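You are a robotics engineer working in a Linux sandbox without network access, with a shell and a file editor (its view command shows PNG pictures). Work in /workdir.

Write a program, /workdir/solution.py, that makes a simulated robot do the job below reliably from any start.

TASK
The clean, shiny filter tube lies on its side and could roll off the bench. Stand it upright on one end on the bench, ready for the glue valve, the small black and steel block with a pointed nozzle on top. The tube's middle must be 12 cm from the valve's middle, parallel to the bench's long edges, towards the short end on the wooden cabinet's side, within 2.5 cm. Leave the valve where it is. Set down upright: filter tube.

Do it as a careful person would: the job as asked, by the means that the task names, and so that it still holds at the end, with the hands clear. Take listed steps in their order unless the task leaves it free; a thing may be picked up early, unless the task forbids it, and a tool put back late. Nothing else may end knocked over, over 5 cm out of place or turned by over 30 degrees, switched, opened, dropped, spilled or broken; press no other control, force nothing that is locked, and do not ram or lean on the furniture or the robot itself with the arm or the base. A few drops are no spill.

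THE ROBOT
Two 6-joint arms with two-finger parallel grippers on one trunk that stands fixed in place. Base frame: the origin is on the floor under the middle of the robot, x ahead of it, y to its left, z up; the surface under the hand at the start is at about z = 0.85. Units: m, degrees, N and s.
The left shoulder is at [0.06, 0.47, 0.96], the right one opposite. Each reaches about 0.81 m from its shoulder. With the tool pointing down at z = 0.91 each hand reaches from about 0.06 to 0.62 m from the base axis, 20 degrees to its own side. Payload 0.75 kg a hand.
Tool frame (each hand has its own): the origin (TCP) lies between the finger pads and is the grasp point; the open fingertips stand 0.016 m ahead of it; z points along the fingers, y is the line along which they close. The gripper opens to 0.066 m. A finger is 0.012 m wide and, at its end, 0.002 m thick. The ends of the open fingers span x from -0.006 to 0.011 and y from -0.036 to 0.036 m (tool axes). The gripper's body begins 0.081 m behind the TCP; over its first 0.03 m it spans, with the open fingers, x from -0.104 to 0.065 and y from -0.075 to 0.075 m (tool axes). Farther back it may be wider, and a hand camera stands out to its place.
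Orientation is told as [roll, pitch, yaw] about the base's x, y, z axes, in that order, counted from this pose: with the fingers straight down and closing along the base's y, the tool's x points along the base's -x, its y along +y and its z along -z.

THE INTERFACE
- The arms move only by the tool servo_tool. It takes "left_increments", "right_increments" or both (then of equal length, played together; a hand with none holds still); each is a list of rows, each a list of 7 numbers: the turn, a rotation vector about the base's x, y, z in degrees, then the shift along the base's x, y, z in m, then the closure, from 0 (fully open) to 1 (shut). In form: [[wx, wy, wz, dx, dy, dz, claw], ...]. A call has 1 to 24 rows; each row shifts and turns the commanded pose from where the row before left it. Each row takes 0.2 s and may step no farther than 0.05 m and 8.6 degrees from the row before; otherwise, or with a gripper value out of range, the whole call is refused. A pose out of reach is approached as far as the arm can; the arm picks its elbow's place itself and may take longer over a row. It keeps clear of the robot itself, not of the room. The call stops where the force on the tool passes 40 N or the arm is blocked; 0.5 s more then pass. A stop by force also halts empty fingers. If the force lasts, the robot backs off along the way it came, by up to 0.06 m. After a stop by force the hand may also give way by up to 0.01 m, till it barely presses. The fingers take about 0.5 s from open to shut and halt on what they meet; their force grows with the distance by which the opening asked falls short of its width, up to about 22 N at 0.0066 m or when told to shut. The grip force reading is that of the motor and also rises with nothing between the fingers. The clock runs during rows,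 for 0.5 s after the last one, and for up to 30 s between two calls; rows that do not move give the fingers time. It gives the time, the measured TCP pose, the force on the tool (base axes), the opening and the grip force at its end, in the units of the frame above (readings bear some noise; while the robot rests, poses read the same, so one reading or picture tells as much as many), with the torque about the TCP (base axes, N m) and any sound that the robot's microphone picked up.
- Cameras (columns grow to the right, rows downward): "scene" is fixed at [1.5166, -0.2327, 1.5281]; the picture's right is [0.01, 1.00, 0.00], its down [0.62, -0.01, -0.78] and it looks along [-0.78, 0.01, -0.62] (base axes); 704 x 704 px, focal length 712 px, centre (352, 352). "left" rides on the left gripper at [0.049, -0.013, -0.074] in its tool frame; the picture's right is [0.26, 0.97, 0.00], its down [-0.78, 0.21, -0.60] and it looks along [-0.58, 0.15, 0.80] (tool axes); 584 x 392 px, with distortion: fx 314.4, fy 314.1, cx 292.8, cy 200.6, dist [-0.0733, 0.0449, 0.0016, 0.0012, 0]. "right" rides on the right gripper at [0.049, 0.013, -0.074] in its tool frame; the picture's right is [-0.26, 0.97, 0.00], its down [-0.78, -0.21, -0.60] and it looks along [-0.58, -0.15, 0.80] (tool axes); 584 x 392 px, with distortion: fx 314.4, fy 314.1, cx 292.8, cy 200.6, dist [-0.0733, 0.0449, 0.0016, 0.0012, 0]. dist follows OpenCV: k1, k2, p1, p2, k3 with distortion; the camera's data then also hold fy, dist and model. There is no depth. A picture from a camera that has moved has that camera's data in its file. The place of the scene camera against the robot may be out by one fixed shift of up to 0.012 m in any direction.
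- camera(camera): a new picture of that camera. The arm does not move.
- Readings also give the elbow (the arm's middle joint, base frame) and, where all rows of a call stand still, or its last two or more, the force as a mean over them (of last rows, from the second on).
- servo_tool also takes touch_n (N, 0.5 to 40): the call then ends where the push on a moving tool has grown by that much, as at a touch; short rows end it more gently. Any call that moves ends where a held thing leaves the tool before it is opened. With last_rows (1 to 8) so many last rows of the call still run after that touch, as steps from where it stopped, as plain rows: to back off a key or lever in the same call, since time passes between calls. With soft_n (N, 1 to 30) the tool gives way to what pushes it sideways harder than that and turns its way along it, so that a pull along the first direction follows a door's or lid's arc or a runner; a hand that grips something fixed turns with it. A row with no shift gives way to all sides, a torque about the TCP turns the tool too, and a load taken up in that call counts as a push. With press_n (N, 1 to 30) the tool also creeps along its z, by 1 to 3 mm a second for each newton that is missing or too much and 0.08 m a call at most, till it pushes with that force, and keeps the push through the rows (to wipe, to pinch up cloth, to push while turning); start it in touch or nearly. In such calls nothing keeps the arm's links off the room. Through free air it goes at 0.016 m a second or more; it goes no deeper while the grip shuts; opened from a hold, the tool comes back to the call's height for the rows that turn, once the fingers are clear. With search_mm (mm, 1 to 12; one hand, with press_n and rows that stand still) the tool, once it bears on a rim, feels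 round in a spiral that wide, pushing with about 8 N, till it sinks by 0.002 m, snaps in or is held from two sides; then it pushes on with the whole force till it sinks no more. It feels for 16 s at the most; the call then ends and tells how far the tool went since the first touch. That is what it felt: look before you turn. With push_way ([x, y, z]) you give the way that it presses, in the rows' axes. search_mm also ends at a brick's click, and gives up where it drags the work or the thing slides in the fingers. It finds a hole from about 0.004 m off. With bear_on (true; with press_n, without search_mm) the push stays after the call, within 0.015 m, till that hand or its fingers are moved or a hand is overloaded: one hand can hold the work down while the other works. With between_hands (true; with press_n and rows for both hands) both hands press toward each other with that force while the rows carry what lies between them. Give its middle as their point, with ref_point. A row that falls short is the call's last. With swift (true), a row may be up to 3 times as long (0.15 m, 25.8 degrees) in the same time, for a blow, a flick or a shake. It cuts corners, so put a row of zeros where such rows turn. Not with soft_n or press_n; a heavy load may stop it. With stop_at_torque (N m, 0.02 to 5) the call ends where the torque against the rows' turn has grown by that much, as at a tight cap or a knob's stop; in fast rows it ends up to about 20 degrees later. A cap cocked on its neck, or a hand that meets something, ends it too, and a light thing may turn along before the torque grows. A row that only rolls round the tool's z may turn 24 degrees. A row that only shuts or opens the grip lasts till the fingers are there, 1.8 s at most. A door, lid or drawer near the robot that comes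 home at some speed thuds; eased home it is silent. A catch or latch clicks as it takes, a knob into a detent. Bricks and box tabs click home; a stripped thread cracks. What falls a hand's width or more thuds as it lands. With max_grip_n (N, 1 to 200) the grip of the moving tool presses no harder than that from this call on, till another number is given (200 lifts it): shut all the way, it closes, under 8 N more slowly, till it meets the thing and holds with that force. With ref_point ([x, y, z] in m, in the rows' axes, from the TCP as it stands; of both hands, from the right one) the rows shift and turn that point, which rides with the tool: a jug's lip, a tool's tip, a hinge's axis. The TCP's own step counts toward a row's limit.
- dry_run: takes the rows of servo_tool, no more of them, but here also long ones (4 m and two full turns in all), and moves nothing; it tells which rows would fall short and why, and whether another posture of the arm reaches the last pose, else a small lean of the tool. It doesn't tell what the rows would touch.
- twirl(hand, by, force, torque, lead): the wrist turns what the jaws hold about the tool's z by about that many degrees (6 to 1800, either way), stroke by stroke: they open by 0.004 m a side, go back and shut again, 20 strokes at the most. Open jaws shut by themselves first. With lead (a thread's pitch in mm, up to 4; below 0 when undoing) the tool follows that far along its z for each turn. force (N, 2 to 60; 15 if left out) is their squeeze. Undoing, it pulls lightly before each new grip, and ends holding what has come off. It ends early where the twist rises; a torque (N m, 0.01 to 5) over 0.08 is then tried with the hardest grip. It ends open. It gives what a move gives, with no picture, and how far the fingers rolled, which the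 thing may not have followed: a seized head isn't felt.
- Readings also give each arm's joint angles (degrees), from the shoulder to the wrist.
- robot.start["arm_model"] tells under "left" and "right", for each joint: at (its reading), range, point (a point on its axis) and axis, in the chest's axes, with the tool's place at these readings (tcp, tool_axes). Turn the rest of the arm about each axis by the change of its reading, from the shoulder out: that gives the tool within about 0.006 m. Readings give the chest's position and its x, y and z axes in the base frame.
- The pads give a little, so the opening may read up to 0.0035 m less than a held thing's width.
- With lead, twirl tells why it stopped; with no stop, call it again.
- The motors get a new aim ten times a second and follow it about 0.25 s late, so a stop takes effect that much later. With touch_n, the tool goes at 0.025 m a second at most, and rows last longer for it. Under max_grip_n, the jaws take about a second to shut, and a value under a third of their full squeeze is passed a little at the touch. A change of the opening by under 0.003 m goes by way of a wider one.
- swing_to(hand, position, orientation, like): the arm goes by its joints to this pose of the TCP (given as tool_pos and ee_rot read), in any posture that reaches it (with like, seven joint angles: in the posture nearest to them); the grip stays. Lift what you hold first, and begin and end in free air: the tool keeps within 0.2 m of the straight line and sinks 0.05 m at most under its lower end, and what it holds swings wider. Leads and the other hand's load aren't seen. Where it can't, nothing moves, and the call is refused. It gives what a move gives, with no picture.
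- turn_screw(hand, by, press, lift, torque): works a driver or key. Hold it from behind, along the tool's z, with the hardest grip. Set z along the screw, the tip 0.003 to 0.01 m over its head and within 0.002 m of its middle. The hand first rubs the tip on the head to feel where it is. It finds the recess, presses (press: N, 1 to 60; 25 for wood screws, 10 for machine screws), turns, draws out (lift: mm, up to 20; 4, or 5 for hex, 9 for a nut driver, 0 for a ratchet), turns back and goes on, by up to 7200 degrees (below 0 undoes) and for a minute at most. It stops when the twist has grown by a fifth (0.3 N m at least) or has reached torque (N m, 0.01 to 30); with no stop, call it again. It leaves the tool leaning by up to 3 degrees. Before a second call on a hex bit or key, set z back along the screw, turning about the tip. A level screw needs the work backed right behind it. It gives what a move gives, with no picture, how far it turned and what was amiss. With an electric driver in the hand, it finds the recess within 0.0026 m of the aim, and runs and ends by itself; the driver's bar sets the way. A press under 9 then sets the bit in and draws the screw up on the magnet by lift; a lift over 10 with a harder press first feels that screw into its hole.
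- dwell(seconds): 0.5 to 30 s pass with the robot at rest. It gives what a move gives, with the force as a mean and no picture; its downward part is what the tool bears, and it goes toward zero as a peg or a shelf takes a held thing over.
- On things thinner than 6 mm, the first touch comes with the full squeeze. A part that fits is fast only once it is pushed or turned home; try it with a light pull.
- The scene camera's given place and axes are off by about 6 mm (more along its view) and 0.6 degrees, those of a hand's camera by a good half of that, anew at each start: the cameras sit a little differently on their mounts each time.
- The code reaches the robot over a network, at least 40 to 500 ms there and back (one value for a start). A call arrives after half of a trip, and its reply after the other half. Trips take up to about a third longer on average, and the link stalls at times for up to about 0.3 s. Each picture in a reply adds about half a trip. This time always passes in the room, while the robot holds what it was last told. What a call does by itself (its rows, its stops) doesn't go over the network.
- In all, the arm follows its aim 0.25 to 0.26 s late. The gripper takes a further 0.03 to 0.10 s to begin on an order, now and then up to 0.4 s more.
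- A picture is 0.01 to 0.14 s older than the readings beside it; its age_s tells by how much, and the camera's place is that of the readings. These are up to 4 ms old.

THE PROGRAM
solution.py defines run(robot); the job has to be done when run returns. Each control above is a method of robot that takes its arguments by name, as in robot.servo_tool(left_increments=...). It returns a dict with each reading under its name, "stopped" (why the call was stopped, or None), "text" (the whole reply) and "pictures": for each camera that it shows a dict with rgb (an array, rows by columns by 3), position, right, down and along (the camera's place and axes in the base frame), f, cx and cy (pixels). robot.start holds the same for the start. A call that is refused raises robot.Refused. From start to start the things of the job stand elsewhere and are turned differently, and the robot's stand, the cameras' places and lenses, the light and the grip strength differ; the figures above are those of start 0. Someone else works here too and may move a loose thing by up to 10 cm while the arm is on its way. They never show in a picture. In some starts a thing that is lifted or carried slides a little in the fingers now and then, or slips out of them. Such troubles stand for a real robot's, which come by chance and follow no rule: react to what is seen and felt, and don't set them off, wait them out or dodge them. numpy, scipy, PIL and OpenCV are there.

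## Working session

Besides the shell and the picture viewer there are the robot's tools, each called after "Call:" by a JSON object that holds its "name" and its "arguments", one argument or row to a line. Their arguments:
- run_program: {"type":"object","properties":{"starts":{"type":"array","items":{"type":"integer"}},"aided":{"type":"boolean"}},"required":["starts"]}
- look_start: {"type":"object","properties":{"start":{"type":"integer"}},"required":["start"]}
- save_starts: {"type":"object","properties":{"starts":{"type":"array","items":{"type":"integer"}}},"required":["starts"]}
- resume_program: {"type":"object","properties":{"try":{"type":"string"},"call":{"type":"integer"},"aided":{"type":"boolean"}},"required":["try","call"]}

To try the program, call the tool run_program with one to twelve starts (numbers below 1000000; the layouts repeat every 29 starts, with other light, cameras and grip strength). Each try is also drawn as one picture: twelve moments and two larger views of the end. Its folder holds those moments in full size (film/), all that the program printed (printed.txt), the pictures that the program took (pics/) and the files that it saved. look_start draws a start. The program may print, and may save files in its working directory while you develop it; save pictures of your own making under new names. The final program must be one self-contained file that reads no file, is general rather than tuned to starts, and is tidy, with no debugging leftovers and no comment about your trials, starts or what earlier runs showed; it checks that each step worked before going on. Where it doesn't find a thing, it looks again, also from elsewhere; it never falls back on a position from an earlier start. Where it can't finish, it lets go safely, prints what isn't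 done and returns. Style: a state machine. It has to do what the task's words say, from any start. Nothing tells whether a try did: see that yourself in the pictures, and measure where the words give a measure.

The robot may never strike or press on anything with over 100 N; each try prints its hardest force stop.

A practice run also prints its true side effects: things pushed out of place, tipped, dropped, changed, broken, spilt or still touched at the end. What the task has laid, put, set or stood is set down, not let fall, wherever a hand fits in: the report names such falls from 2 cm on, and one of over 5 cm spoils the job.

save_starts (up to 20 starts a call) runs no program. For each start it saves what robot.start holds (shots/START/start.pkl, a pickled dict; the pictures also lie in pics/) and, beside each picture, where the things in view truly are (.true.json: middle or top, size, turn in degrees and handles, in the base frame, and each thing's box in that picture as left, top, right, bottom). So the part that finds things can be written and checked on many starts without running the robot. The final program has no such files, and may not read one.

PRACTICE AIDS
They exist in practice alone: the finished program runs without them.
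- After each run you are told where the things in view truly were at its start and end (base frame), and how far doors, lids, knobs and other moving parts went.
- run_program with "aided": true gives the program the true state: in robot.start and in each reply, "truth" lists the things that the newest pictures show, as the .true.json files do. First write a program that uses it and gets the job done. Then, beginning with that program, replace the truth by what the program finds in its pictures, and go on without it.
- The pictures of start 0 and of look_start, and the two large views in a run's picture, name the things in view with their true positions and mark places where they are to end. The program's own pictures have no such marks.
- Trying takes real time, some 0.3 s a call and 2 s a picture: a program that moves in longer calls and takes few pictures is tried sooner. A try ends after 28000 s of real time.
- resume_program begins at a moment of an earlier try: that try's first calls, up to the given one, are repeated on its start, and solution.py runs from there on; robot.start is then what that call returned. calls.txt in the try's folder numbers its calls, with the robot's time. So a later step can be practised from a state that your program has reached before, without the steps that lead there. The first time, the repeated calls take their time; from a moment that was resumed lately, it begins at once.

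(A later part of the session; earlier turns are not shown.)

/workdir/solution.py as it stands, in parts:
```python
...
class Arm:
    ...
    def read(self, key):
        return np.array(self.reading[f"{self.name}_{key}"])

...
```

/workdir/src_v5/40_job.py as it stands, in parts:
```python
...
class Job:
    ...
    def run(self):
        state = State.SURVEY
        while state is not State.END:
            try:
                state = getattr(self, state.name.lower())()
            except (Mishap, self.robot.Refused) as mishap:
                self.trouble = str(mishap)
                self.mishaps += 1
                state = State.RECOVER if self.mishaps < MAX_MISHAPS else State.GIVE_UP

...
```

Call:
{"name": "run_program", "arguments": {
  "starts": [1000,1001,1002,1003,1004,1005,1006,1007,1008,1009,1010,1011],
  "aided": false
}}

```text
start 1000: the program ran to its end; ended at 133 s after 124 calls; force stops 0; side effects: none; picture: runs/027_start1000/film.png
truly, at the start (base frame, m): filter screen middle [0.443, 0.12, 0.864], turned -90.0 degrees; bench middle top [0.8, -0.13, 0.85], turned -90.0 degrees; glue valve nozzle middle [0.625, -0.202, 0.935], turned -90.0 degrees; glue valve middle [0.625, -0.201, 0.886], turned -90.0 degrees
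truly, at the end (base frame, m): filter screen middle [0.638, -0.078, 0.907], turned -31.0 degrees; bench middle top [0.8, -0.13, 0.85], turned -90.0 degrees; parts scale tare button middle [0.524, -0.6, 0.869], slid to -0.0 (shut 0.0, open 0.002)
truly, parts that move: parts scale tare button slides from 0 (shut) to 2 (open) mm: -0 at the start, -0 to -0 on the way, -0 at the end; discs drawer slides from 0 (shut) to 190 (open) mm: 0 at the start, 0 to 0 on the way, 0 at the end; needle case lid turns from 0 (shut) to 170 (open) degrees: -0 at the start, -0 to -0 on the way, -0 at the end; needle case lid turns from 0 (shut) to 170 (open) degrees: -0 at the start, -0 to -0 on the way, -0 at the end; seals drawer slides from 0 (shut) to 190 (open) mm: 0 at the start, 0 to 0 on the way, 0 at the end; nozzle case lid turns from 0 (shut) to 170 (open) degrees: -0 at the start, -0 to -0 on the way, -0 at the end; needle case lid turns from 0 (shut) to 170 (open) degrees: -0 at the start, -0 to -0 on the way, -0 at the end
Done: the filter tube stands 12 mm from its place beside the valve.

start 1001: the program ran to its end; ended at 98 s after 91 calls; force stops 0; side effects: none; picture: runs/027_start1001/film.png
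truly, at the start (base frame, m): filter screen middle [0.443, 0.12, 0.864], turned -90.0 degrees; bench middle top [0.8, -0.13, 0.85], turned -90.0 degrees; glue valve nozzle middle [0.545, -0.258, 0.935], turned -90.0 degrees; glue valve middle [0.545, -0.257, 0.886], turned -90.0 degrees
truly, at the end (base frame, m): filter screen middle [0.551, -0.136, 0.907], turned 171.0 degrees; bench middle top [0.8, -0.13, 0.85], turned -90.0 degrees; glue valve nozzle middle [0.545, -0.258, 0.935], turned -90.0 degrees; glue valve middle [0.545, -0.257, 0.886], turned -90.0 degrees; parts scale tare button middle [0.524, -0.6, 0.869], slid to -0.0 (shut 0.0, open 0.002)
truly, parts that move: parts scale tare button slides from 0 (shut) to 2 (open) mm: -0 at the start, -0 to -0 on the way, -0 at the end; discs drawer slides from 0 (shut) to 190 (open) mm: 0 at the start, 0 to 0 on the way, 0 at the end; seals drawer slides from 0 (shut) to 190 (open) mm: 0 at the start, 0 to 0 on the way, 0 at the end; needle case lid turns from 0 (shut) to 170 (open) degrees: -0 at the start, -0 to -0 on the way, -0 at the end; needle case lid turns from 0 (shut) to 170 (open) degrees: -0 at the start, -0 to -0 on the way, -0 at the end; needle case lid turns from 0 (shut) to 170 (open) degrees: -0 at the start, -0 to -0 on the way, -0 at the end; nozzle case lid turns from 0 (shut) to 170 (open) degrees: -0 at the start, -0 to -0 on the way, -0 at the end
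Done: the filter tube stands 5 mm from its place beside the valve.

start 1002: the program ran to its end; ended at 105 s after 89 calls; force stops 0; side effects: none; picture: runs/027_start1002/film.png
truly, at the start (base frame, m): filter screen middle [0.443, 0.12, 0.864], turned -90.0 degrees; bench middle top [0.8, -0.13, 0.85], turned -90.0 degrees; glue valve nozzle middle [0.589, -0.126, 0.935], turned -90.0 degrees; glue valve middle [0.589, -0.125, 0.886], turned -90.0 degrees
truly, at the end (base frame, m): filter screen middle [0.597, -0.003, 0.907], turned -44.0 degrees; bench middle top [0.8, -0.13, 0.85], turned -90.0 degrees; parts scale tare button middle [0.524, -0.6, 0.869], slid to -0.0 (shut 0.0, open 0.002)
truly, parts that move: parts scale tare button slides from 0 (shut) to 2 (open) mm: -0 at the start, -0 to -0 on the way, -0 at the end; discs drawer slides from 0 (shut) to 190 (open) mm: 0 at the start, 0 to 0 on the way, 0 at the end; needle case lid turns from 0 (shut) to 170 (open) degrees: -0 at the start, -0 to -0 on the way, -0 at the end; needle case lid turns from 0 (shut) to 170 (open) degrees: -0 at the start, -0 to -0 on the way, -0 at the end; needle case lid turns from 0 (shut) to 170 (open) degrees: -0 at the start, -0 to -0 on the way, -0 at the end; nozzle case lid turns from 0 (shut) to 170 (open) degrees: -0 at the start, -0 to -0 on the way, -0 at the end; seals drawer slides from 0 (shut) to 190 (open) mm: 0 at the start, 0 to 0 on the way, 0 at the end; needle case lid turns from 0 (shut) to 170 (open) degrees: -0 at the start, -0 to -0 on the way, -0 at the end
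Done: the filter tube stands 11 mm from its place beside the valve.

start 1003: the program ran to its end; ended at 125 s after 95 calls; force stops 0; side effects: none; picture: runs/027_start1003/film.png
truly, at the start (base frame, m): filter screen middle [0.493, 0.17, 0.864], turned -90.0 degrees; bench middle top [0.85, -0.08, 0.85], turned -90.0 degrees; glue valve nozzle middle [0.606, -0.159, 0.935], turned -90.0 degrees; glue valve middle [0.606, -0.158, 0.886], turned -90.0 degrees
truly, at the end (base frame, m): filter screen middle [0.602, -0.026, 0.907], turned -123.0 degrees; bench middle top [0.85, -0.08, 0.85], turned -90.0 degrees
truly, parts that move: parts scale tare button slides from 0 (shut) to 2 (open) mm: -0 at the start, -0 to -0 on the way, -0 at the end; discs drawer slides from 0 (shut) to 190 (open) mm: 0 at the start, 0 to 0 on the way, 0 at the end; seals drawer slides from 0 (shut) to 190 (open) mm: 0 at the start, 0 to 0 on the way, 0 at the end; needle case lid turns from 0 (shut) to 170 (open) degrees: -0 at the start, -0 to -0 on the way, -0 at the end; needles drawer slides from 0 (shut) to 190 (open) mm: 0 at the start, 0 to 0 on the way, 0 at the end; needle case lid turns from 0 (shut) to 170 (open) degrees: -0 at the start, -0 to -0 on the way, -0 at the end; needle case lid turns from 0 (shut) to 170 (open) degrees: -0 at the start, -0 to -0 on the way, -0 at the end; needle case lid turns from 0 (shut) to 170 (open) degrees: -0 at the start, -0 to -0 on the way, -0 at the end
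Done: the filter tube stands 9 mm from its place beside the valve.

start 1004: the program ran to its end; ended at 78 s after 75 calls; force stops 0; side effects: none; picture: runs/027_start1004/film.png
truly, at the start (base frame, m): filter screen middle [0.443, 0.07, 0.864], turned -90.0 degrees; bench middle top [0.8, -0.18, 0.85], turned -90.0 degrees; glue valve nozzle middle [0.518, -0.194, 0.935], turned -90.0 degrees; glue valve middle [0.518, -0.193, 0.886], turned -90.0 degrees
truly, at the end (base frame, m): filter screen middle [0.517, -0.082, 0.907], turned 72.0 degrees; bench middle top [0.8, -0.18, 0.85], turned -90.0 degrees; glue valve nozzle middle [0.518, -0.194, 0.935], turned -90.0 degrees; glue valve middle [0.518, -0.193, 0.886], turned -90.0 degrees
truly, parts that move: discs drawer slides from 0 (shut) to 190 (open) mm: 0 at the start, 0 to 0 on the way, 0 at the end; seals drawer slides from 0 (shut) to 190 (open) mm: 0 at the start, 0 to 0 on the way, 0 at the end; needle case lid turns from 0 (shut) to 170 (open) degrees: -0 at the start, -0 to -0 on the way, -0 at the end; needle case lid turns from 0 (shut) to 170 (open) degrees: -0 at the start, -0 to -0 on the way, -0 at the end; needle case lid turns from 0 (shut) to 170 (open) degrees: -0 at the start, -0 to -0 on the way, -0 at the end; nozzle case lid turns from 0 (shut) to 170 (open) degrees: -0 at the start, -0 to -0 on the way, -0 at the end; needle case lid turns from 0 (shut) to 170 (open) degrees: -0 at the start, -0 to -0 on the way, -0 at the end; returns drawer slides from 0 (shut) to 190 (open) mm: 0 at the start, 0 to 0 on the way, 0 at the end
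Done: the filter tube stands 9 mm from its place beside the valve.

start 1005: the program ran to its end; ended at 58 s after 50 calls; force stops 0; side effects: none; picture: runs/027_start1005/film.png
truly, at the start (base frame, m): filter screen middle [0.443, 0.07, 0.864], turned -90.0 degrees; bench middle top [0.8, -0.18, 0.85], turned -90.0 degrees; glue valve nozzle middle [0.485, -0.222, 0.935], turned -90.0 degrees; glue valve middle [0.485, -0.221, 0.886], turned -90.0 degrees
truly, at the end (base frame, m): filter screen middle [0.492, -0.1, 0.907], turned 32.0 degrees; bench middle top [0.8, -0.18, 0.85], turned -90.0 degrees; glue valve nozzle middle [0.485, -0.222, 0.935], turned -90.0 degrees; glue valve middle [0.485, -0.221, 0.886], turned -90.0 degrees
truly, parts that move: discs drawer slides from 0 (shut) to 190 (open) mm: 0 at the start, 0 to 0 on the way, 0 at the end; seals drawer slides from 0 (shut) to 190 (open) mm: 0 at the start, 0 to 0 on the way, 0 at the end; needle case lid turns from 0 (shut) to 170 (open) degrees: -0 at the start, -0 to -0 on the way, -0 at the end; needles drawer slides from 0 (shut) to 190 (open) mm: 0 at the start, 0 to 0 on the way, 0 at the end; needle case lid turns from 0 (shut) to 170 (open) degrees: -0 at the start, -0 to -0 on the way, -0 at the end; needle case lid turns from 0 (shut) to 170 (open) degrees: -0 at the start, -0 to -0 on the way, -0 at the end; needle case lid turns from 0 (shut) to 170 (open) degrees: -0 at the start, -0 to -0 on the way, -0 at the end; nozzle case lid turns from 0 (shut) to 170 (open) degrees: -0 at the start, -0 to -0 on the way, -0 at the end
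Done: the filter tube stands 8 mm from its place beside the valve.

start 1006: the program ran to its end; ended at 77 s after 70 calls; force stops 0; side effects: none; picture: runs/027_start1006/film.png
truly, at the start (base frame, m): filter screen middle [0.443, 0.12, 0.864], turned -90.0 degrees; bench middle top [0.8, -0.13, 0.85], turned -90.0 degrees; glue valve nozzle middle [0.475, -0.094, 0.935], turned -90.0 degrees; glue valve middle [0.475, -0.093, 0.886], turned -90.0 degrees
truly, at the end (base frame, m): filter screen middle [0.481, 0.022, 0.907], turned -8.0 degrees; bench middle top [0.8, -0.13, 0.85], turned -90.0 degrees; glue valve nozzle middle [0.475, -0.094, 0.935], turned -90.0 degrees; glue valve middle [0.475, -0.093, 0.886], turned -90.0 degrees; parts scale tare button middle [0.524, -0.6, 0.869], slid to -0.0 (shut 0.0, open 0.002)
truly, parts that move: parts scale tare button slides from 0 (shut) to 2 (open) mm: -0 at the start, -0 to -0 on the way, -0 at the end; discs drawer slides from 0 (shut) to 190 (open) mm: 0 at the start, 0 to 0 on the way, 0 at the end; seals drawer slides from 0 (shut) to 190 (open) mm: 0 at the start, 0 to 0 on the way, 0 at the end; needle case lid turns from 0 (shut) to 170 (open) degrees: -0 at the start, -0 to -0 on the way, -0 at the end; needle case lid turns from 0 (shut) to 170 (open) degrees: -0 at the start, -0 to -0 on the way, -0 at the end; needle case lid turns from 0 (shut) to 170 (open) degrees: -0 at the start, -0 to -0 on the way, -0 at the end; nozzle case lid turns from 0 (shut) to 170 (open) degrees: -0 at the start, -0 to -0 on the way, -0 at the end; needle case lid turns from 0 (shut) to 170 (open) degrees: -0 at the start, -0 to -0 on the way, -0 at the end
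Done: the filter tube stands 7 mm from its place beside the valve.

start 1007: the program ran to its end; ended at 78 s after 71 calls; force stops 0; side effects: none; picture: runs/027_start1007/film.png
truly, at the start (base frame, m): filter screen middle [0.443, 0.17, 0.864], turned -90.0 degrees; bench middle top [0.8, -0.08, 0.85], turned -90.0 degrees; glue valve nozzle middle [0.471, -0.047, 0.935], turned -90.0 degrees; glue valve middle [0.471, -0.046, 0.886], turned -90.0 degrees; needles drawer middle [0.815, 0.289, 1.078], slid to 0.0 (shut 0.0, open 0.19); returns drawer middle [0.815, 0.289, 1.169], slid to 0.0 (shut 0.0, open 0.19); seals drawer middle [0.815, 0.289, 0.987], slid to 0.0 (shut 0.0, open 0.19)
truly, at the end (base frame, m): filter screen middle [0.478, 0.07, 0.907], turned -1.0 degrees; bench middle top [0.8, -0.08, 0.85], turned -90.0 degrees; parts scale tare button middle [0.524, -0.55, 0.869], slid to -0.0 (shut 0.0, open 0.002); glue valve nozzle middle [0.471, -0.047, 0.935], turned -90.0 degrees; glue valve middle [0.471, -0.046, 0.886], turned -90.0 degrees
truly, parts that move: needles drawer slides from 0 (shut) to 190 (open) mm: 0 at the start, 0 to 0 on the way, 0 at the end; returns drawer slides from 0 (shut) to 190 (open) mm: 0 at the start, 0 to 0 on the way, 0 at the end; seals drawer slides from 0 (shut) to 190 (open) mm: 0 at the start, 0 to 0 on the way, 0 at the end; parts scale tare button slides from 0 (shut) to 2 (open) mm: -0 at the start, -0 to -0 on the way, -0 at the end; discs drawer slides from 0 (shut) to 190 (open) mm: 0 at the start, 0 to 0 on the way, 0 at the end; needle case lid turns from 0 (shut) to 170 (open) degrees: -0 at the start, -0 to -0 on the way, -0 at the end; needle case lid turns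 from 0 (shut) to 170 (open) degrees: -0 at the start, -0 to -0 on the way, -0 at the end; needle case lid turns from 0 (shut) to 170 (open) degrees: -0 at the start, -0 to -0 on the way, -0 at the end
Done: the filter tube stands 8 mm from its place beside the valve.

start 1008: the program ran to its end; ended at 190 s after 146 calls; force stops 0; side effects: none; picture: runs/027_start1008/film.png
truly, at the start (base frame, m): filter screen middle [0.443, 0.17, 0.864], turned -90.0 degrees; bench middle top [0.8, -0.08, 0.85], turned -90.0 degrees; glue valve nozzle middle [0.606, -0.232, 0.935], turned -90.0 degrees; glue valve middle [0.606, -0.231, 0.886], turned -90.0 degrees
truly, at the end (base frame, m): filter screen middle [0.608, -0.108, 0.907], turned 123.0 degrees; bench middle top [0.8, -0.08, 0.85], turned -90.0 degrees; parts scale tare button middle [0.524, -0.55, 0.869], slid to -0.0 (shut 0.0, open 0.002); glue valve nozzle middle [0.606, -0.232, 0.935], turned -90.0 degrees
truly, parts that move: parts scale tare button slides from 0 (shut) to 2 (open) mm: -0 at the start, -0 to -0 on the way, -0 at the end; discs drawer slides from 0 (shut) to 190 (open) mm: 0 at the start, 0 to 0 on the way, 0 at the end; seals drawer slides from 0 (shut) to 190 (open) mm: 0 at the start, 0 to 0 on the way, 0 at the end; needle case lid turns from 0 (shut) to 170 (open) degrees: -0 at the start, -0 to -0 on the way, -0 at the end; needles drawer slides from 0 (shut) to 190 (open) mm: 0 at the start, 0 to 0 on the way, 0 at the end; needle case lid turns from 0 (shut) to 170 (open) degrees: -0 at the start, -0 to -0 on the way, -0 at the end; returns drawer slides from 0 (shut) to 190 (open) mm: 0 at the start, 0 to 0 on the way, 0 at the end;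 screens drawer slides from 0 (shut) to 190 (open) mm: 0 at the start, 0 to 0 on the way, 0 at the end
Done: the filter tube stands 5 mm from its place beside the valve.

start 1009: the program ran to its end; ended at 81 s after 77 calls; force stops 0; side effects: none; picture: runs/027_start1009/film.png
truly, at the start (base frame, m): filter screen middle [0.443, 0.17, 0.864], turned -90.0 degrees; bench middle top [0.8, -0.08, 0.85], turned -90.0 degrees; glue valve nozzle middle [0.576, -0.053, 0.935], turned -90.0 degrees; glue valve middle [0.576, -0.052, 0.886], turned -90.0 degrees
truly, at the end (base frame, m): filter screen middle [0.577, 0.056, 0.907], turned 88.0 degrees; bench middle top [0.8, -0.08, 0.85], turned -90.0 degrees; parts scale tare button middle [0.524, -0.55, 0.869], slid to -0.0 (shut 0.0, open 0.002)
truly, parts that move: parts scale tare button slides from 0 (shut) to 2 (open) mm: -0 at the start, -0 to -0 on the way, -0 at the end; discs drawer slides from 0 (shut) to 190 (open) mm: 0 at the start, 0 to 0 on the way, 0 at the end; seals drawer slides from 0 (shut) to 190 (open) mm: 0 at the start, 0 to 0 on the way, 0 at the end; needle case lid turns from 0 (shut) to 170 (open) degrees: -0 at the start, -0 to -0 on the way, -0 at the end; needle case lid turns from 0 (shut) to 170 (open) degrees: -0 at the start, -0 to -0 on the way, -0 at the end; needle case lid turns from 0 (shut) to 170 (open) degrees: -0 at the start, -0 to -0 on the way, -0 at the end; nozzle case lid turns from 0 (shut) to 170 (open) degrees: -0 at the start, -0 to -0 on the way, -0 at the end; needle case lid turns from 0 (shut) to 170 (open) degrees: -0 at the start, -0 to -0 on the way, -0 at the end
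Done: the filter tube stands 5 mm from its place beside the valve.

start 1010: the program ran to its end; ended at 84 s after 79 calls; force stops 0; side effects: none; picture: runs/027_start1010/film.png
truly, at the start (base frame, m): filter screen middle [0.443, 0.17, 0.864], turned -90.0 degrees; bench middle top [0.8, -0.08, 0.85], turned -90.0 degrees; glue valve nozzle middle [0.545, -0.123, 0.935], turned -90.0 degrees; glue valve middle [0.545, -0.122, 0.886], turned -90.0 degrees
truly, at the end (base frame, m): filter screen middle [0.544, -0.003, 0.907], turned 30.0 degrees; bench middle top [0.8, -0.08, 0.85], turned -90.0 degrees; parts scale tare button middle [0.524, -0.55, 0.869], slid to -0.0 (shut 0.0, open 0.002); glue valve nozzle middle [0.545, -0.123, 0.935], turned -90.0 degrees; glue valve middle [0.545, -0.122, 0.886], turned -90.0 degrees
truly, parts that move: parts scale tare button slides from 0 (shut) to 2 (open) mm: -0 at the start, -0 to -0 on the way, -0 at the end; discs drawer slides from 0 (shut) to 190 (open) mm: 0 at the start, 0 to 0 on the way, 0 at the end; seals drawer slides from 0 (shut) to 190 (open) mm: 0 at the start, 0 to 0 on the way, 0 at the end; needle case lid turns from 0 (shut) to 170 (open) degrees: -0 at the start, -0 to -0 on the way, -0 at the end; needle case lid turns from 0 (shut) to 170 (open) degrees: -0 at the start, -0 to -0 on the way, -0 at the end; needle case lid turns from 0 (shut) to 170 (open) degrees: -0 at the start, -0 to -0 on the way, -0 at the end; nozzle case lid turns from 0 (shut) to 170 (open) degrees: -0 at the start, -0 to -0 on the way, -0 at the end
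Done: the filter tube stands 2 mm from its place beside the valve.

start 1011: the program ran to its end; ended at 126 s after 122 calls; force stops 0; side effects: none; picture: runs/027_start1011/film.png
truly, at the start (base frame, m): filter screen middle [0.443, 0.12, 0.864], turned -90.0 degrees; bench middle top [0.8, -0.13, 0.85], turned -90.0 degrees; glue valve nozzle middle [0.625, -0.25, 0.935], turned -90.0 degrees; glue valve middle [0.625, -0.249, 0.886], turned -90.0 degrees
truly, at the end (base frame, m): filter screen middle [0.628, -0.13, 0.907], turned 103.0 degrees; bench middle top [0.8, -0.13, 0.85], turned -90.0 degrees; parts scale tare button middle [0.524, -0.6, 0.869], slid to -0.0 (shut 0.0, open 0.002); glue valve nozzle middle [0.625, -0.25, 0.935], turned -90.0 degrees
truly, parts that move: parts scale tare button slides from 0 (shut) to 2 (open) mm: -0 at the start, -0 to -0 on the way, -0 at the end; discs drawer slides from 0 (shut) to 190 (open) mm: 0 at the start, 0 to 0 on the way, 0 at the end; seals drawer slides from 0 (shut) to 190 (open) mm: 0 at the start, 0 to 0 on the way, 0 at the end; needle case lid turns from 0 (shut) to 170 (open) degrees: -0 at the start, -0 to -0 on the way, -0 at the end; needle case lid turns from 0 (shut) to 170 (open) degrees: -0 at the start, -0 to -0 on the way, -0 at the end; needle case lid turns from 0 (shut) to 170 (open) degrees: -0 at the start, -0 to -0 on the way, -0 at the end; nozzle case lid turns from 0 (shut) to 170 (open) degrees: -0 at the start, -0 to -0 on the way, -0 at the end; needle case lid turns from 0 (shut) to 170 (open) degrees: -0 at the start, -0 to -0 on the way, -0 at the end
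Done: the filter tube stands 3 mm from its place beside the valve.
```

View /workdir/runs/027_start1008/film.png

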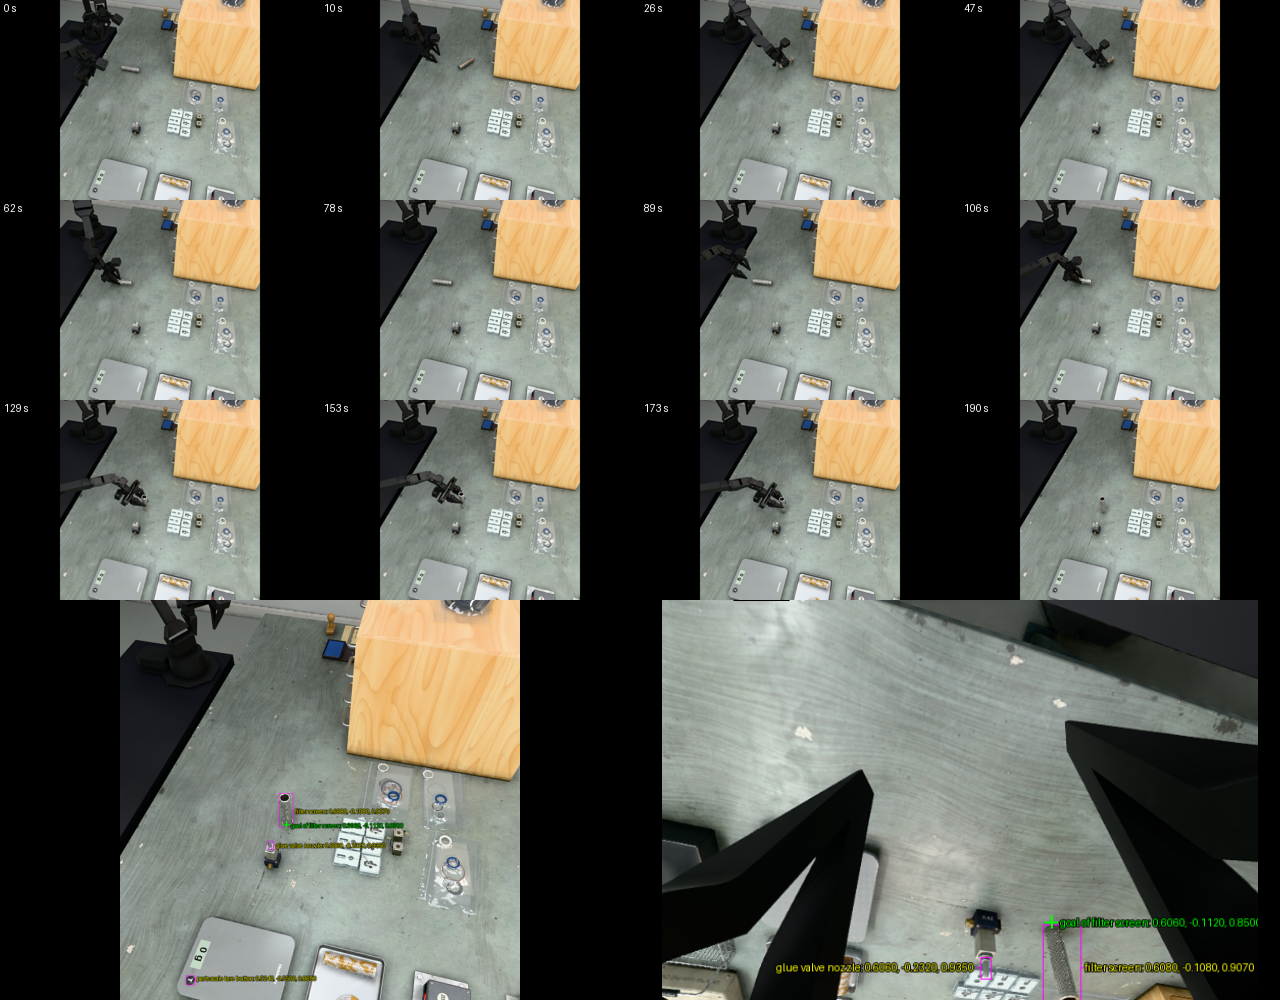

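```bash
cd /workdir; ls runs/027_start1008 runs/027_start1008/film; ls runs/027_start1008/pics | head -5; sed -n 1,6p runs/027_start1008/calls.txt | cut -c1-250; sed -n 18,26p runs/027_start1008/calls.txt | cut -c1-250; grep -il "left the tool\|stopped" runs/027*/calls.txt
```

```text
runs/027_start1008:
calls.txt
film
film.png
pics
printed.txt
solution.py

runs/027_start1008/film:
00_0s.png
01_10s.png
02_26s.png
03_47s.png
04_62s.png
05_78s.png
06_89s.png
07_106s.png
08_129s.png
09_153s.png
10_173s.png
11_190s.png
000_left.json
000_left.png
000_right.json
000_right.png
000_scene.json
1 0.2 s camera
2 5.5 s servo_tool
3 8.8 s servo_tool
4 9.2 s camera
5 10.2 s camera
6 14.5 s servo_tool
18 28.9 s servo_tool
19 30.0 s servo_tool
20 31.0 s servo_tool
21 32.0 s servo_tool
22 33.1 s servo_tool
23 34.1 s servo_tool
24 35.2 s servo_tool
25 36.2 s servo_tool
26 37.3 s servo_tool
```

```bash
cd /workdir; python - <<'E'
p='src/40_job.py';s=open(p).read()
a="""                self.trouble = str(mishap)
                self.mishaps += 1
"""
assert a in s
s=s.replace(a,"""                print(f"Setback: {mishap}.")
"""+a)
open(p,'w').write(s)
E
./build.sh final; awk 'length>120' solution.py; md5sum solution.py; sed -n '/^class Job/,/# What is known/p' solution.py
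```

```text
6be4ccc6a3ef1dbe9e5b90bac036ee91  solution.py
class Job:
    """The state machine: each state is the method of its name and returns the next state.

    Places are kept in the frame of the arms' readings; `shift` brings the scene camera into it.
    """

    def __init__(self, robot):
        self.robot = robot
        self.arms = [Arm(robot, name) for name in ("left", "right")]
        self.shift = np.zeros(3)
        self.eye = self.valve = self.cabinet = self.long_edge = self.tube = self.way = self.last_hold = None
        self.approaches = self.blind_looks = self.mishaps = self.corrections = 0
        self.empty_places = []
        self.trouble = ""

    def run(self):
        state = State.SURVEY
        while state is not State.END:
            try:
                state = getattr(self, state.name.lower())()
            except (Mishap, self.robot.Refused) as mishap:
                print(f"Setback: {mishap}.")
                self.trouble = str(mishap)
                self.mishaps += 1
                state = State.RECOVER if self.mishaps < MAX_MISHAPS else State.GIVE_UP

    # What is known of the bench
```

Call:
{"name": "run_program", "arguments": {
  "starts": [1012,1013,1014,1015,1016,1017,1018,1019,1020,1021],
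  "aided": false
}}

```text
start 1012: the program ran to its end; ended at 82 s after 80 calls; force stops 0; side effects: none; picture: runs/028_start1012/film.png
truly, at the start (base frame, m): filter screen middle [0.443, 0.02, 0.864], turned -90.0 degrees; bench middle top [0.8, -0.23, 0.85], turned -90.0 degrees; glue valve nozzle middle [0.502, -0.136, 0.935], turned -90.0 degrees; glue valve middle [0.502, -0.135, 0.886], turned -90.0 degrees; ink pad middle [0.6, 0.545, 0.858], turned -90.0 degrees
truly, at the end (base frame, m): filter screen middle [0.503, -0.022, 0.907], turned 151.0 degrees; bench middle top [0.8, -0.23, 0.85], turned -90.0 degrees; glue valve nozzle middle [0.502, -0.136, 0.935], turned -90.0 degrees; glue valve middle [0.502, -0.135, 0.886], turned -90.0 degrees
truly, parts that move: discs drawer slides from 0 (shut) to 190 (open) mm: 0 at the start, 0 to 0 on the way, 0 at the end; seals drawer slides from 0 (shut) to 190 (open) mm: 0 at the start, 0 to 0 on the way, 0 at the end; needles drawer slides from 0 (shut) to 190 (open) mm: 0 at the start, 0 to 0 on the way, 0 at the end; screens drawer slides from 0 (shut) to 190 (open) mm: 0 at the start, 0 to 0 on the way, 0 at the end; coils drawer slides from 0 (shut) to 190 (open) mm: 0 at the start, 0 to 0 on the way, 0 at the end; needle case lid turns from 0 (shut) to 170 (open) degrees: -0 at the start, -0 to -0 on the way, -0 at the end; needle case lid turns from 0 (shut) to 170 (open) degrees: -0 at the start, -0 to -0 on the way, -0 at the end; needle case lid turns from 0 (shut) to 170 (open) degrees: -0 at the start, -0 to -0 on the way, -0 at the end
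Done: the filter tube stands 8 mm from its place beside the valve.

start 1013: the program ran to its end; ended at 86 s after 69 calls; force stops 0; side effects: none; picture: runs/028_start1013/film.png
truly, at the start (base frame, m): filter screen middle [0.493, 0.07, 0.864], turned -90.0 degrees; bench middle top [0.85, -0.18, 0.85], turned -90.0 degrees; glue valve nozzle middle [0.523, -0.201, 0.935], turned -90.0 degrees; rubber stamp middle [0.57, 0.73, 0.889], turned -85.0 degrees; glue valve middle [0.523, -0.2, 0.886], turned -90.0 degrees; ink pad middle [0.65, 0.595, 0.858], turned -90.0 degrees; stock card middle [0.66, 0.725, 0.85], its own corners [[0.62, 0.787, 0.85], [0.624, 0.66, 0.85], [0.7, 0.663, 0.85], [0.696, 0.79, 0.85]], 100% lying open
truly, at the end (base frame, m): filter screen middle [0.53, -0.078, 0.907], turned -113.0 degrees; bench middle top [0.85, -0.18, 0.85], turned -90.0 degrees; glue valve nozzle middle [0.523, -0.201, 0.935], turned -90.0 degrees; glue valve middle [0.523, -0.2, 0.886], turned -90.0 degrees
truly, parts that move: discs drawer slides from 0 (shut) to 190 (open) mm: 0 at the start, 0 to 0 on the way, 0 at the end; needle case lid turns from 0 (shut) to 170 (open) degrees: -0 at the start, -0 to -0 on the way, -0 at the end; needle case lid turns from 0 (shut) to 170 (open) degrees: -0 at the start, -0 to -0 on the way, -0 at the end; needle case lid turns from 0 (shut) to 170 (open) degrees: -0 at the start, -0 to -0 on the way, -0 at the end; nozzle case lid turns from 0 (shut) to 170 (open) degrees: -0 at the start, -0 to -0 on the way, -0 at the end
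Done: the filter tube stands 7 mm from its place beside the valve.

start 1014: the program ran to its end; ended at 152 s after 122 calls; force stops 0; side effects: none; picture: runs/028_start1014/film.png
truly, at the start (base frame, m): filter screen middle [0.443, 0.12, 0.864], turned -90.0 degrees; bench middle top [0.8, -0.13, 0.85], turned -90.0 degrees; glue valve nozzle middle [0.614, -0.194, 0.935], turned -90.0 degrees; glue valve middle [0.614, -0.193, 0.886], turned -90.0 degrees
truly, at the end (base frame, m): filter screen middle [0.62, -0.071, 0.907], turned 120.0 degrees; bench middle top [0.8, -0.13, 0.85], turned -90.0 degrees; parts scale tare button middle [0.524, -0.6, 0.869], slid to -0.0 (shut 0.0, open 0.002)
truly, parts that move: parts scale tare button slides from 0 (shut) to 2 (open) mm: -0 at the start, -0 to -0 on the way, -0 at the end; discs drawer slides from 0 (shut) to 190 (open) mm: 0 at the start, 0 to 0 on the way, 0 at the end; seals drawer slides from 0 (shut) to 190 (open) mm: 0 at the start, 0 to 0 on the way, 0 at the end; needle case lid turns from 0 (shut) to 170 (open) degrees: -0 at the start, -0 to -0 on the way, -0 at the end; needle case lid turns from 0 (shut) to 170 (open) degrees: -0 at the start, -0 to -0 on the way, -0 at the end; needle case lid turns from 0 (shut) to 170 (open) degrees: -0 at the start, -0 to -0 on the way, -0 at the end; needles drawer slides from 0 (shut) to 190 (open) mm: 0 at the start, 0 to 0 on the way, 0 at the end; nozzle case lid turns from 0 (shut) to 170 (open) degrees: -0 at the start, -0 to -0 on the way, -0 at the end
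Done: the filter tube stands 7 mm from its place beside the valve.

start 1015: the program ran to its end; ended at 101 s after 91 calls; force stops 0; side effects: none; picture: runs/028_start1015/film.png
truly, at the start (base frame, m): filter screen middle [0.443, 0.07, 0.864], turned -90.0 degrees; bench middle top [0.8, -0.18, 0.85], turned -90.0 degrees; glue valve nozzle middle [0.552, -0.132, 0.935], turned -90.0 degrees; glue valve middle [0.552, -0.131, 0.886], turned -90.0 degrees
truly, at the end (base frame, m): filter screen middle [0.557, -0.014, 0.907], turned 10.0 degrees; bench middle top [0.8, -0.18, 0.85], turned -90.0 degrees; glue valve nozzle middle [0.552, -0.132, 0.935], turned -90.0 degrees
truly, parts that move: needle case lid turns from 0 (shut) to 170 (open) degrees: -0 at the start, -0 to -0 on the way, -0 at the end; needle case lid turns from 0 (shut) to 170 (open) degrees: -0 at the start, -0 to -0 on the way, -0 at the end; needle case lid turns from 0 (shut) to 170 (open) degrees: -0 at the start, -0 to -0 on the way, -0 at the end; discs drawer slides from 0 (shut) to 190 (open) mm: 0 at the start, 0 to 0 on the way, 0 at the end; seals drawer slides from 0 (shut) to 190 (open) mm: 0 at the start, 0 to 0 on the way, 0 at the end; needle case lid turns from 0 (shut) to 170 (open) degrees: -0 at the start, -0 to -0 on the way, -0 at the end; nozzle case lid turns from 0 (shut) to 170 (open) degrees: -0 at the start, -0 to -0 on the way, -0 at the end; needles drawer slides from 0 (shut) to 190 (open) mm: 0 at the start, 0 to 0 on the way, 0 at the end
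Setback: the right arm was stopped: stopped in row 1 (right hand): the held thing left the tool; the commanded pose is now the measured one.
Done: the filter tube stands 6 mm from its place beside the valve.

start 1016: the program ran to its end; ended at 69 s after 72 calls; force stops 0; side effects: none; picture: runs/028_start1016/film.png
truly, at the start (base frame, m): filter screen middle [0.443, 0.12, 0.864], turned -90.0 degrees; bench middle top [0.8, -0.13, 0.85], turned -90.0 degrees; glue valve nozzle middle [0.492, -0.053, 0.935], turned -90.0 degrees; glue valve middle [0.492, -0.052, 0.886], turned -90.0 degrees
truly, at the end (base frame, m): filter screen middle [0.497, 0.062, 0.907], turned 6.0 degrees; bench middle top [0.8, -0.13, 0.85], turned -90.0 degrees; parts scale tare button middle [0.524, -0.6, 0.869], slid to -0.0 (shut 0.0, open 0.002); glue valve nozzle middle [0.492, -0.053, 0.935], turned -90.0 degrees
truly, parts that move: parts scale tare button slides from 0 (shut) to 2 (open) mm: -0 at the start, -0 to -0 on the way, -0 at the end; discs drawer slides from 0 (shut) to 190 (open) mm: 0 at the start, 0 to 0 on the way, 0 at the end; seals drawer slides from 0 (shut) to 190 (open) mm: 0 at the start, 0 to 0 on the way, 0 at the end; needle case lid turns from 0 (shut) to 170 (open) degrees: -0 at the start, -0 to -0 on the way, -0 at the end; needle case lid turns from 0 (shut) to 170 (open) degrees: -0 at the start, -0 to -0 on the way, -0 at the end; needle case lid turns from 0 (shut) to 170 (open) degrees: -0 at the start, -0 to -0 on the way, -0 at the end; nozzle case lid turns from 0 (shut) to 170 (open) degrees: -0 at the start, -0 to -0 on the way, -0 at the end
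Done: the filter tube stands 7 mm from its place beside the valve.

start 1017: the program ran to its end; ended at 74 s after 74 calls; force stops 0; side effects: none; picture: runs/028_start1017/film.png
truly, at the start (base frame, m): filter screen middle [0.443, 0.12, 0.864], turned -90.0 degrees; bench middle top [0.8, -0.13, 0.85], turned -90.0 degrees; glue valve nozzle middle [0.557, -0.108, 0.935], turned -90.0 degrees; glue valve middle [0.557, -0.107, 0.886], turned -90.0 degrees
truly, at the end (base frame, m): filter screen middle [0.555, 0.014, 0.907], turned 30.0 degrees; bench middle top [0.8, -0.13, 0.85], turned -90.0 degrees; parts scale tare button middle [0.524, -0.6, 0.869], slid to -0.0 (shut 0.0, open 0.002); glue valve nozzle middle [0.557, -0.108, 0.935], turned -90.0 degrees
truly, parts that move: parts scale tare button slides from 0 (shut) to 2 (open) mm: -0 at the start, -0 to -0 on the way, -0 at the end; discs drawer slides from 0 (shut) to 190 (open) mm: 0 at the start, 0 to 0 on the way, 0 at the end; seals drawer slides from 0 (shut) to 190 (open) mm: 0 at the start, 0 to 0 on the way, 0 at the end; needle case lid turns from 0 (shut) to 170 (open) degrees: -0 at the start, -0 to -0 on the way, -0 at the end; needles drawer slides from 0 (shut) to 190 (open) mm: 0 at the start, 0 to 0 on the way, 0 at the end; needle case lid turns from 0 (shut) to 170 (open) degrees: -0 at the start, -0 to -0 on the way, -0 at the end; needle case lid turns from 0 (shut) to 170 (open) degrees: -0 at the start, -0 to -0 on the way, -0 at the end; nozzle case lid turns from 0 (shut) to 170 (open) degrees: -0 at the start, -0 to -0 on the way, -0 at the end
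Done: the filter tube stands 1 mm from its place beside the valve.

start 1018: the program ran to its end; ended at 59 s after 44 calls; force stops 0; side effects: none; picture: runs/028_start1018/film.png
truly, at the start (base frame, m): filter screen middle [0.493, 0.12, 0.864], turned -90.0 degrees; bench middle top [0.85, -0.13, 0.85], turned -90.0 degrees; glue valve nozzle middle [0.598, -0.086, 0.935], turned -90.0 degrees; glue valve middle [0.598, -0.085, 0.886], turned -90.0 degrees
truly, at the end (base frame, m): filter screen middle [0.597, 0.029, 0.907], turned 44.0 degrees; bench middle top [0.85, -0.13, 0.85], turned -90.0 degrees
truly, parts that move: discs drawer slides from 0 (shut) to 190 (open) mm: 0 at the start, 0 to 0 on the way, 0 at the end; seals drawer slides from 0 (shut) to 190 (open) mm: 0 at the start, 0 to 0 on the way, 0 at the end; needle case lid turns from 0 (shut) to 170 (open) degrees: -0 at the start, -0 to -0 on the way, -0 at the end; needles drawer slides from 0 (shut) to 190 (open) mm: 0 at the start, 0 to 0 on the way, 0 at the end; needle case lid turns from 0 (shut) to 170 (open) degrees: -0 at the start, -0 to -0 on the way, -0 at the end; needle case lid turns from 0 (shut) to 170 (open) degrees: -0 at the start, -0 to -0 on the way, -0 at the end; nozzle case lid turns from 0 (shut) to 170 (open) degrees: -0 at the start, -0 to -0 on the way, -0 at the end
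Done: the filter tube stands 9 mm from its place beside the valve.

start 1019: the program ran to its end; ended at 135 s after 129 calls; force stops 0; side effects: none; picture: runs/028_start1019/film.png
truly, at the start (base frame, m): filter screen middle [0.493, 0.07, 0.864], turned -90.0 degrees; bench middle top [0.85, -0.18, 0.85], turned -90.0 degrees; glue valve nozzle middle [0.603, -0.212, 0.935], turned -90.0 degrees; glue valve middle [0.603, -0.211, 0.886], turned -90.0 degrees
truly, at the end (base frame, m): filter screen middle [0.606, -0.09, 0.907], turned 100.0 degrees; bench middle top [0.85, -0.18, 0.85], turned -90.0 degrees; glue valve nozzle middle [0.603, -0.212, 0.935], turned -90.0 degrees
truly, parts that move: discs drawer slides from 0 (shut) to 190 (open) mm: 0 at the start, 0 to 0 on the way, 0 at the end; seals drawer slides from 0 (shut) to 190 (open) mm: 0 at the start, 0 to 0 on the way, 0 at the end; needle case lid turns from 0 (shut) to 170 (open) degrees: -0 at the start, -0 to -0 on the way, -0 at the end; needles drawer slides from 0 (shut) to 190 (open) mm: 0 at the start, 0 to 0 on the way, 0 at the end; needle case lid turns from 0 (shut) to 170 (open) degrees: -0 at the start, -0 to -0 on the way, -0 at the end; needle case lid turns from 0 (shut) to 170 (open) degrees: -0 at the start, -0 to -0 on the way, -0 at the end; nozzle case lid turns from 0 (shut) to 170 (open) degrees: -0 at the start, -0 to -0 on the way, -0 at the end; needle case lid turns from 0 (shut) to 170 (open) degrees: -0 at the start, -0 to -0 on the way, -0 at the end
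Done: the filter tube stands 4 mm from its place beside the valve.

start 1020: the program ran to its end; ended at 83 s after 76 calls; force stops 0; side effects: none; picture: runs/028_start1020/film.png
truly, at the start (base frame, m): filter screen middle [0.443, 0.12, 0.864], turned -90.0 degrees; bench middle top [0.8, -0.13, 0.85], turned -90.0 degrees; glue valve nozzle middle [0.561, -0.094, 0.935], turned -90.0 degrees; glue valve middle [0.561, -0.093, 0.886], turned -90.0 degrees
truly, at the end (base frame, m): filter screen middle [0.565, 0.019, 0.907], turned 32.0 degrees; bench middle top [0.8, -0.13, 0.85], turned -90.0 degrees; parts scale tare button middle [0.524, -0.6, 0.869], slid to -0.0 (shut 0.0, open 0.002)
truly, parts that move: parts scale tare button slides from 0 (shut) to 2 (open) mm: -0 at the start, -0 to -0 on the way, -0 at the end; discs drawer slides from 0 (shut) to 190 (open) mm: 0 at the start, 0 to 0 on the way, 0 at the end; seals drawer slides from 0 (shut) to 190 (open) mm: 0 at the start, 0 to 0 on the way, 0 at the end; needle case lid turns from 0 (shut) to 170 (open) degrees: -0 at the start, -0 to -0 on the way, -0 at the end; needles drawer slides from 0 (shut) to 190 (open) mm: 0 at the start, 0 to 0 on the way, 0 at the end; needle case lid turns from 0 (shut) to 170 (open) degrees: -0 at the start, -0 to -0 on the way, -0 at the end; needle case lid turns from 0 (shut) to 170 (open) degrees: -0 at the start, -0 to -0 on the way, -0 at the end; nozzle case lid turns from 0 (shut) to 170 (open) degrees: -0 at the start, -0 to -0 on the way, -0 at the end
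Done: the filter tube stands 9 mm from its place beside the valve.

start 1021: the program ran to its end; ended at 70 s after 69 calls; force stops 0; side effects: none; picture: runs/028_start1021/film.png
truly, at the start (base frame, m): filter screen middle [0.493, 0.12, 0.864], turned -90.0 degrees; bench middle top [0.85, -0.13, 0.85], turned -90.0 degrees; glue valve nozzle middle [0.545, -0.118, 0.935], turned -90.0 degrees; glue valve middle [0.545, -0.117, 0.886], turned -90.0 degrees
truly, at the end (base frame, m): filter screen middle [0.55, -0.004, 0.907], turned 28.0 degrees; bench middle top [0.85, -0.13, 0.85], turned -90.0 degrees; glue valve nozzle middle [0.545, -0.118, 0.935], turned -90.0 degrees; glue valve middle [0.545, -0.117, 0.886], turned -90.0 degrees
truly, parts that move: discs drawer slides from 0 (shut) to 190 (open) mm: 0 at the start, 0 to 0 on the way, 0 at the end; seals drawer slides from 0 (shut) to 190 (open) mm: 0 at the start, 0 to 0 on the way, 0 at the end; needle case lid turns from 0 (shut) to 170 (open) degrees: -0 at the start, -0 to -0 on the way, -0 at the end; needles drawer slides from 0 (shut) to 190 (open) mm: 0 at the start, 0 to 0 on the way, 0 at the end; needle case lid turns from 0 (shut) to 170 (open) degrees: -0 at the start, -0 to -0 on the way, -0 at the end; needle case lid turns from 0 (shut) to 170 (open) degrees: -0 at the start, -0 to -0 on the way, -0 at the end; nozzle case lid turns from 0 (shut) to 170 (open) degrees: -0 at the start, -0 to -0 on the way, -0 at the end; needle case lid turns from 0 (shut) to 170 (open) degrees: -0 at the start, -0 to -0 on the way, -0 at the end
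Done: the filter tube stands 8 mm from its place beside the valve.
```

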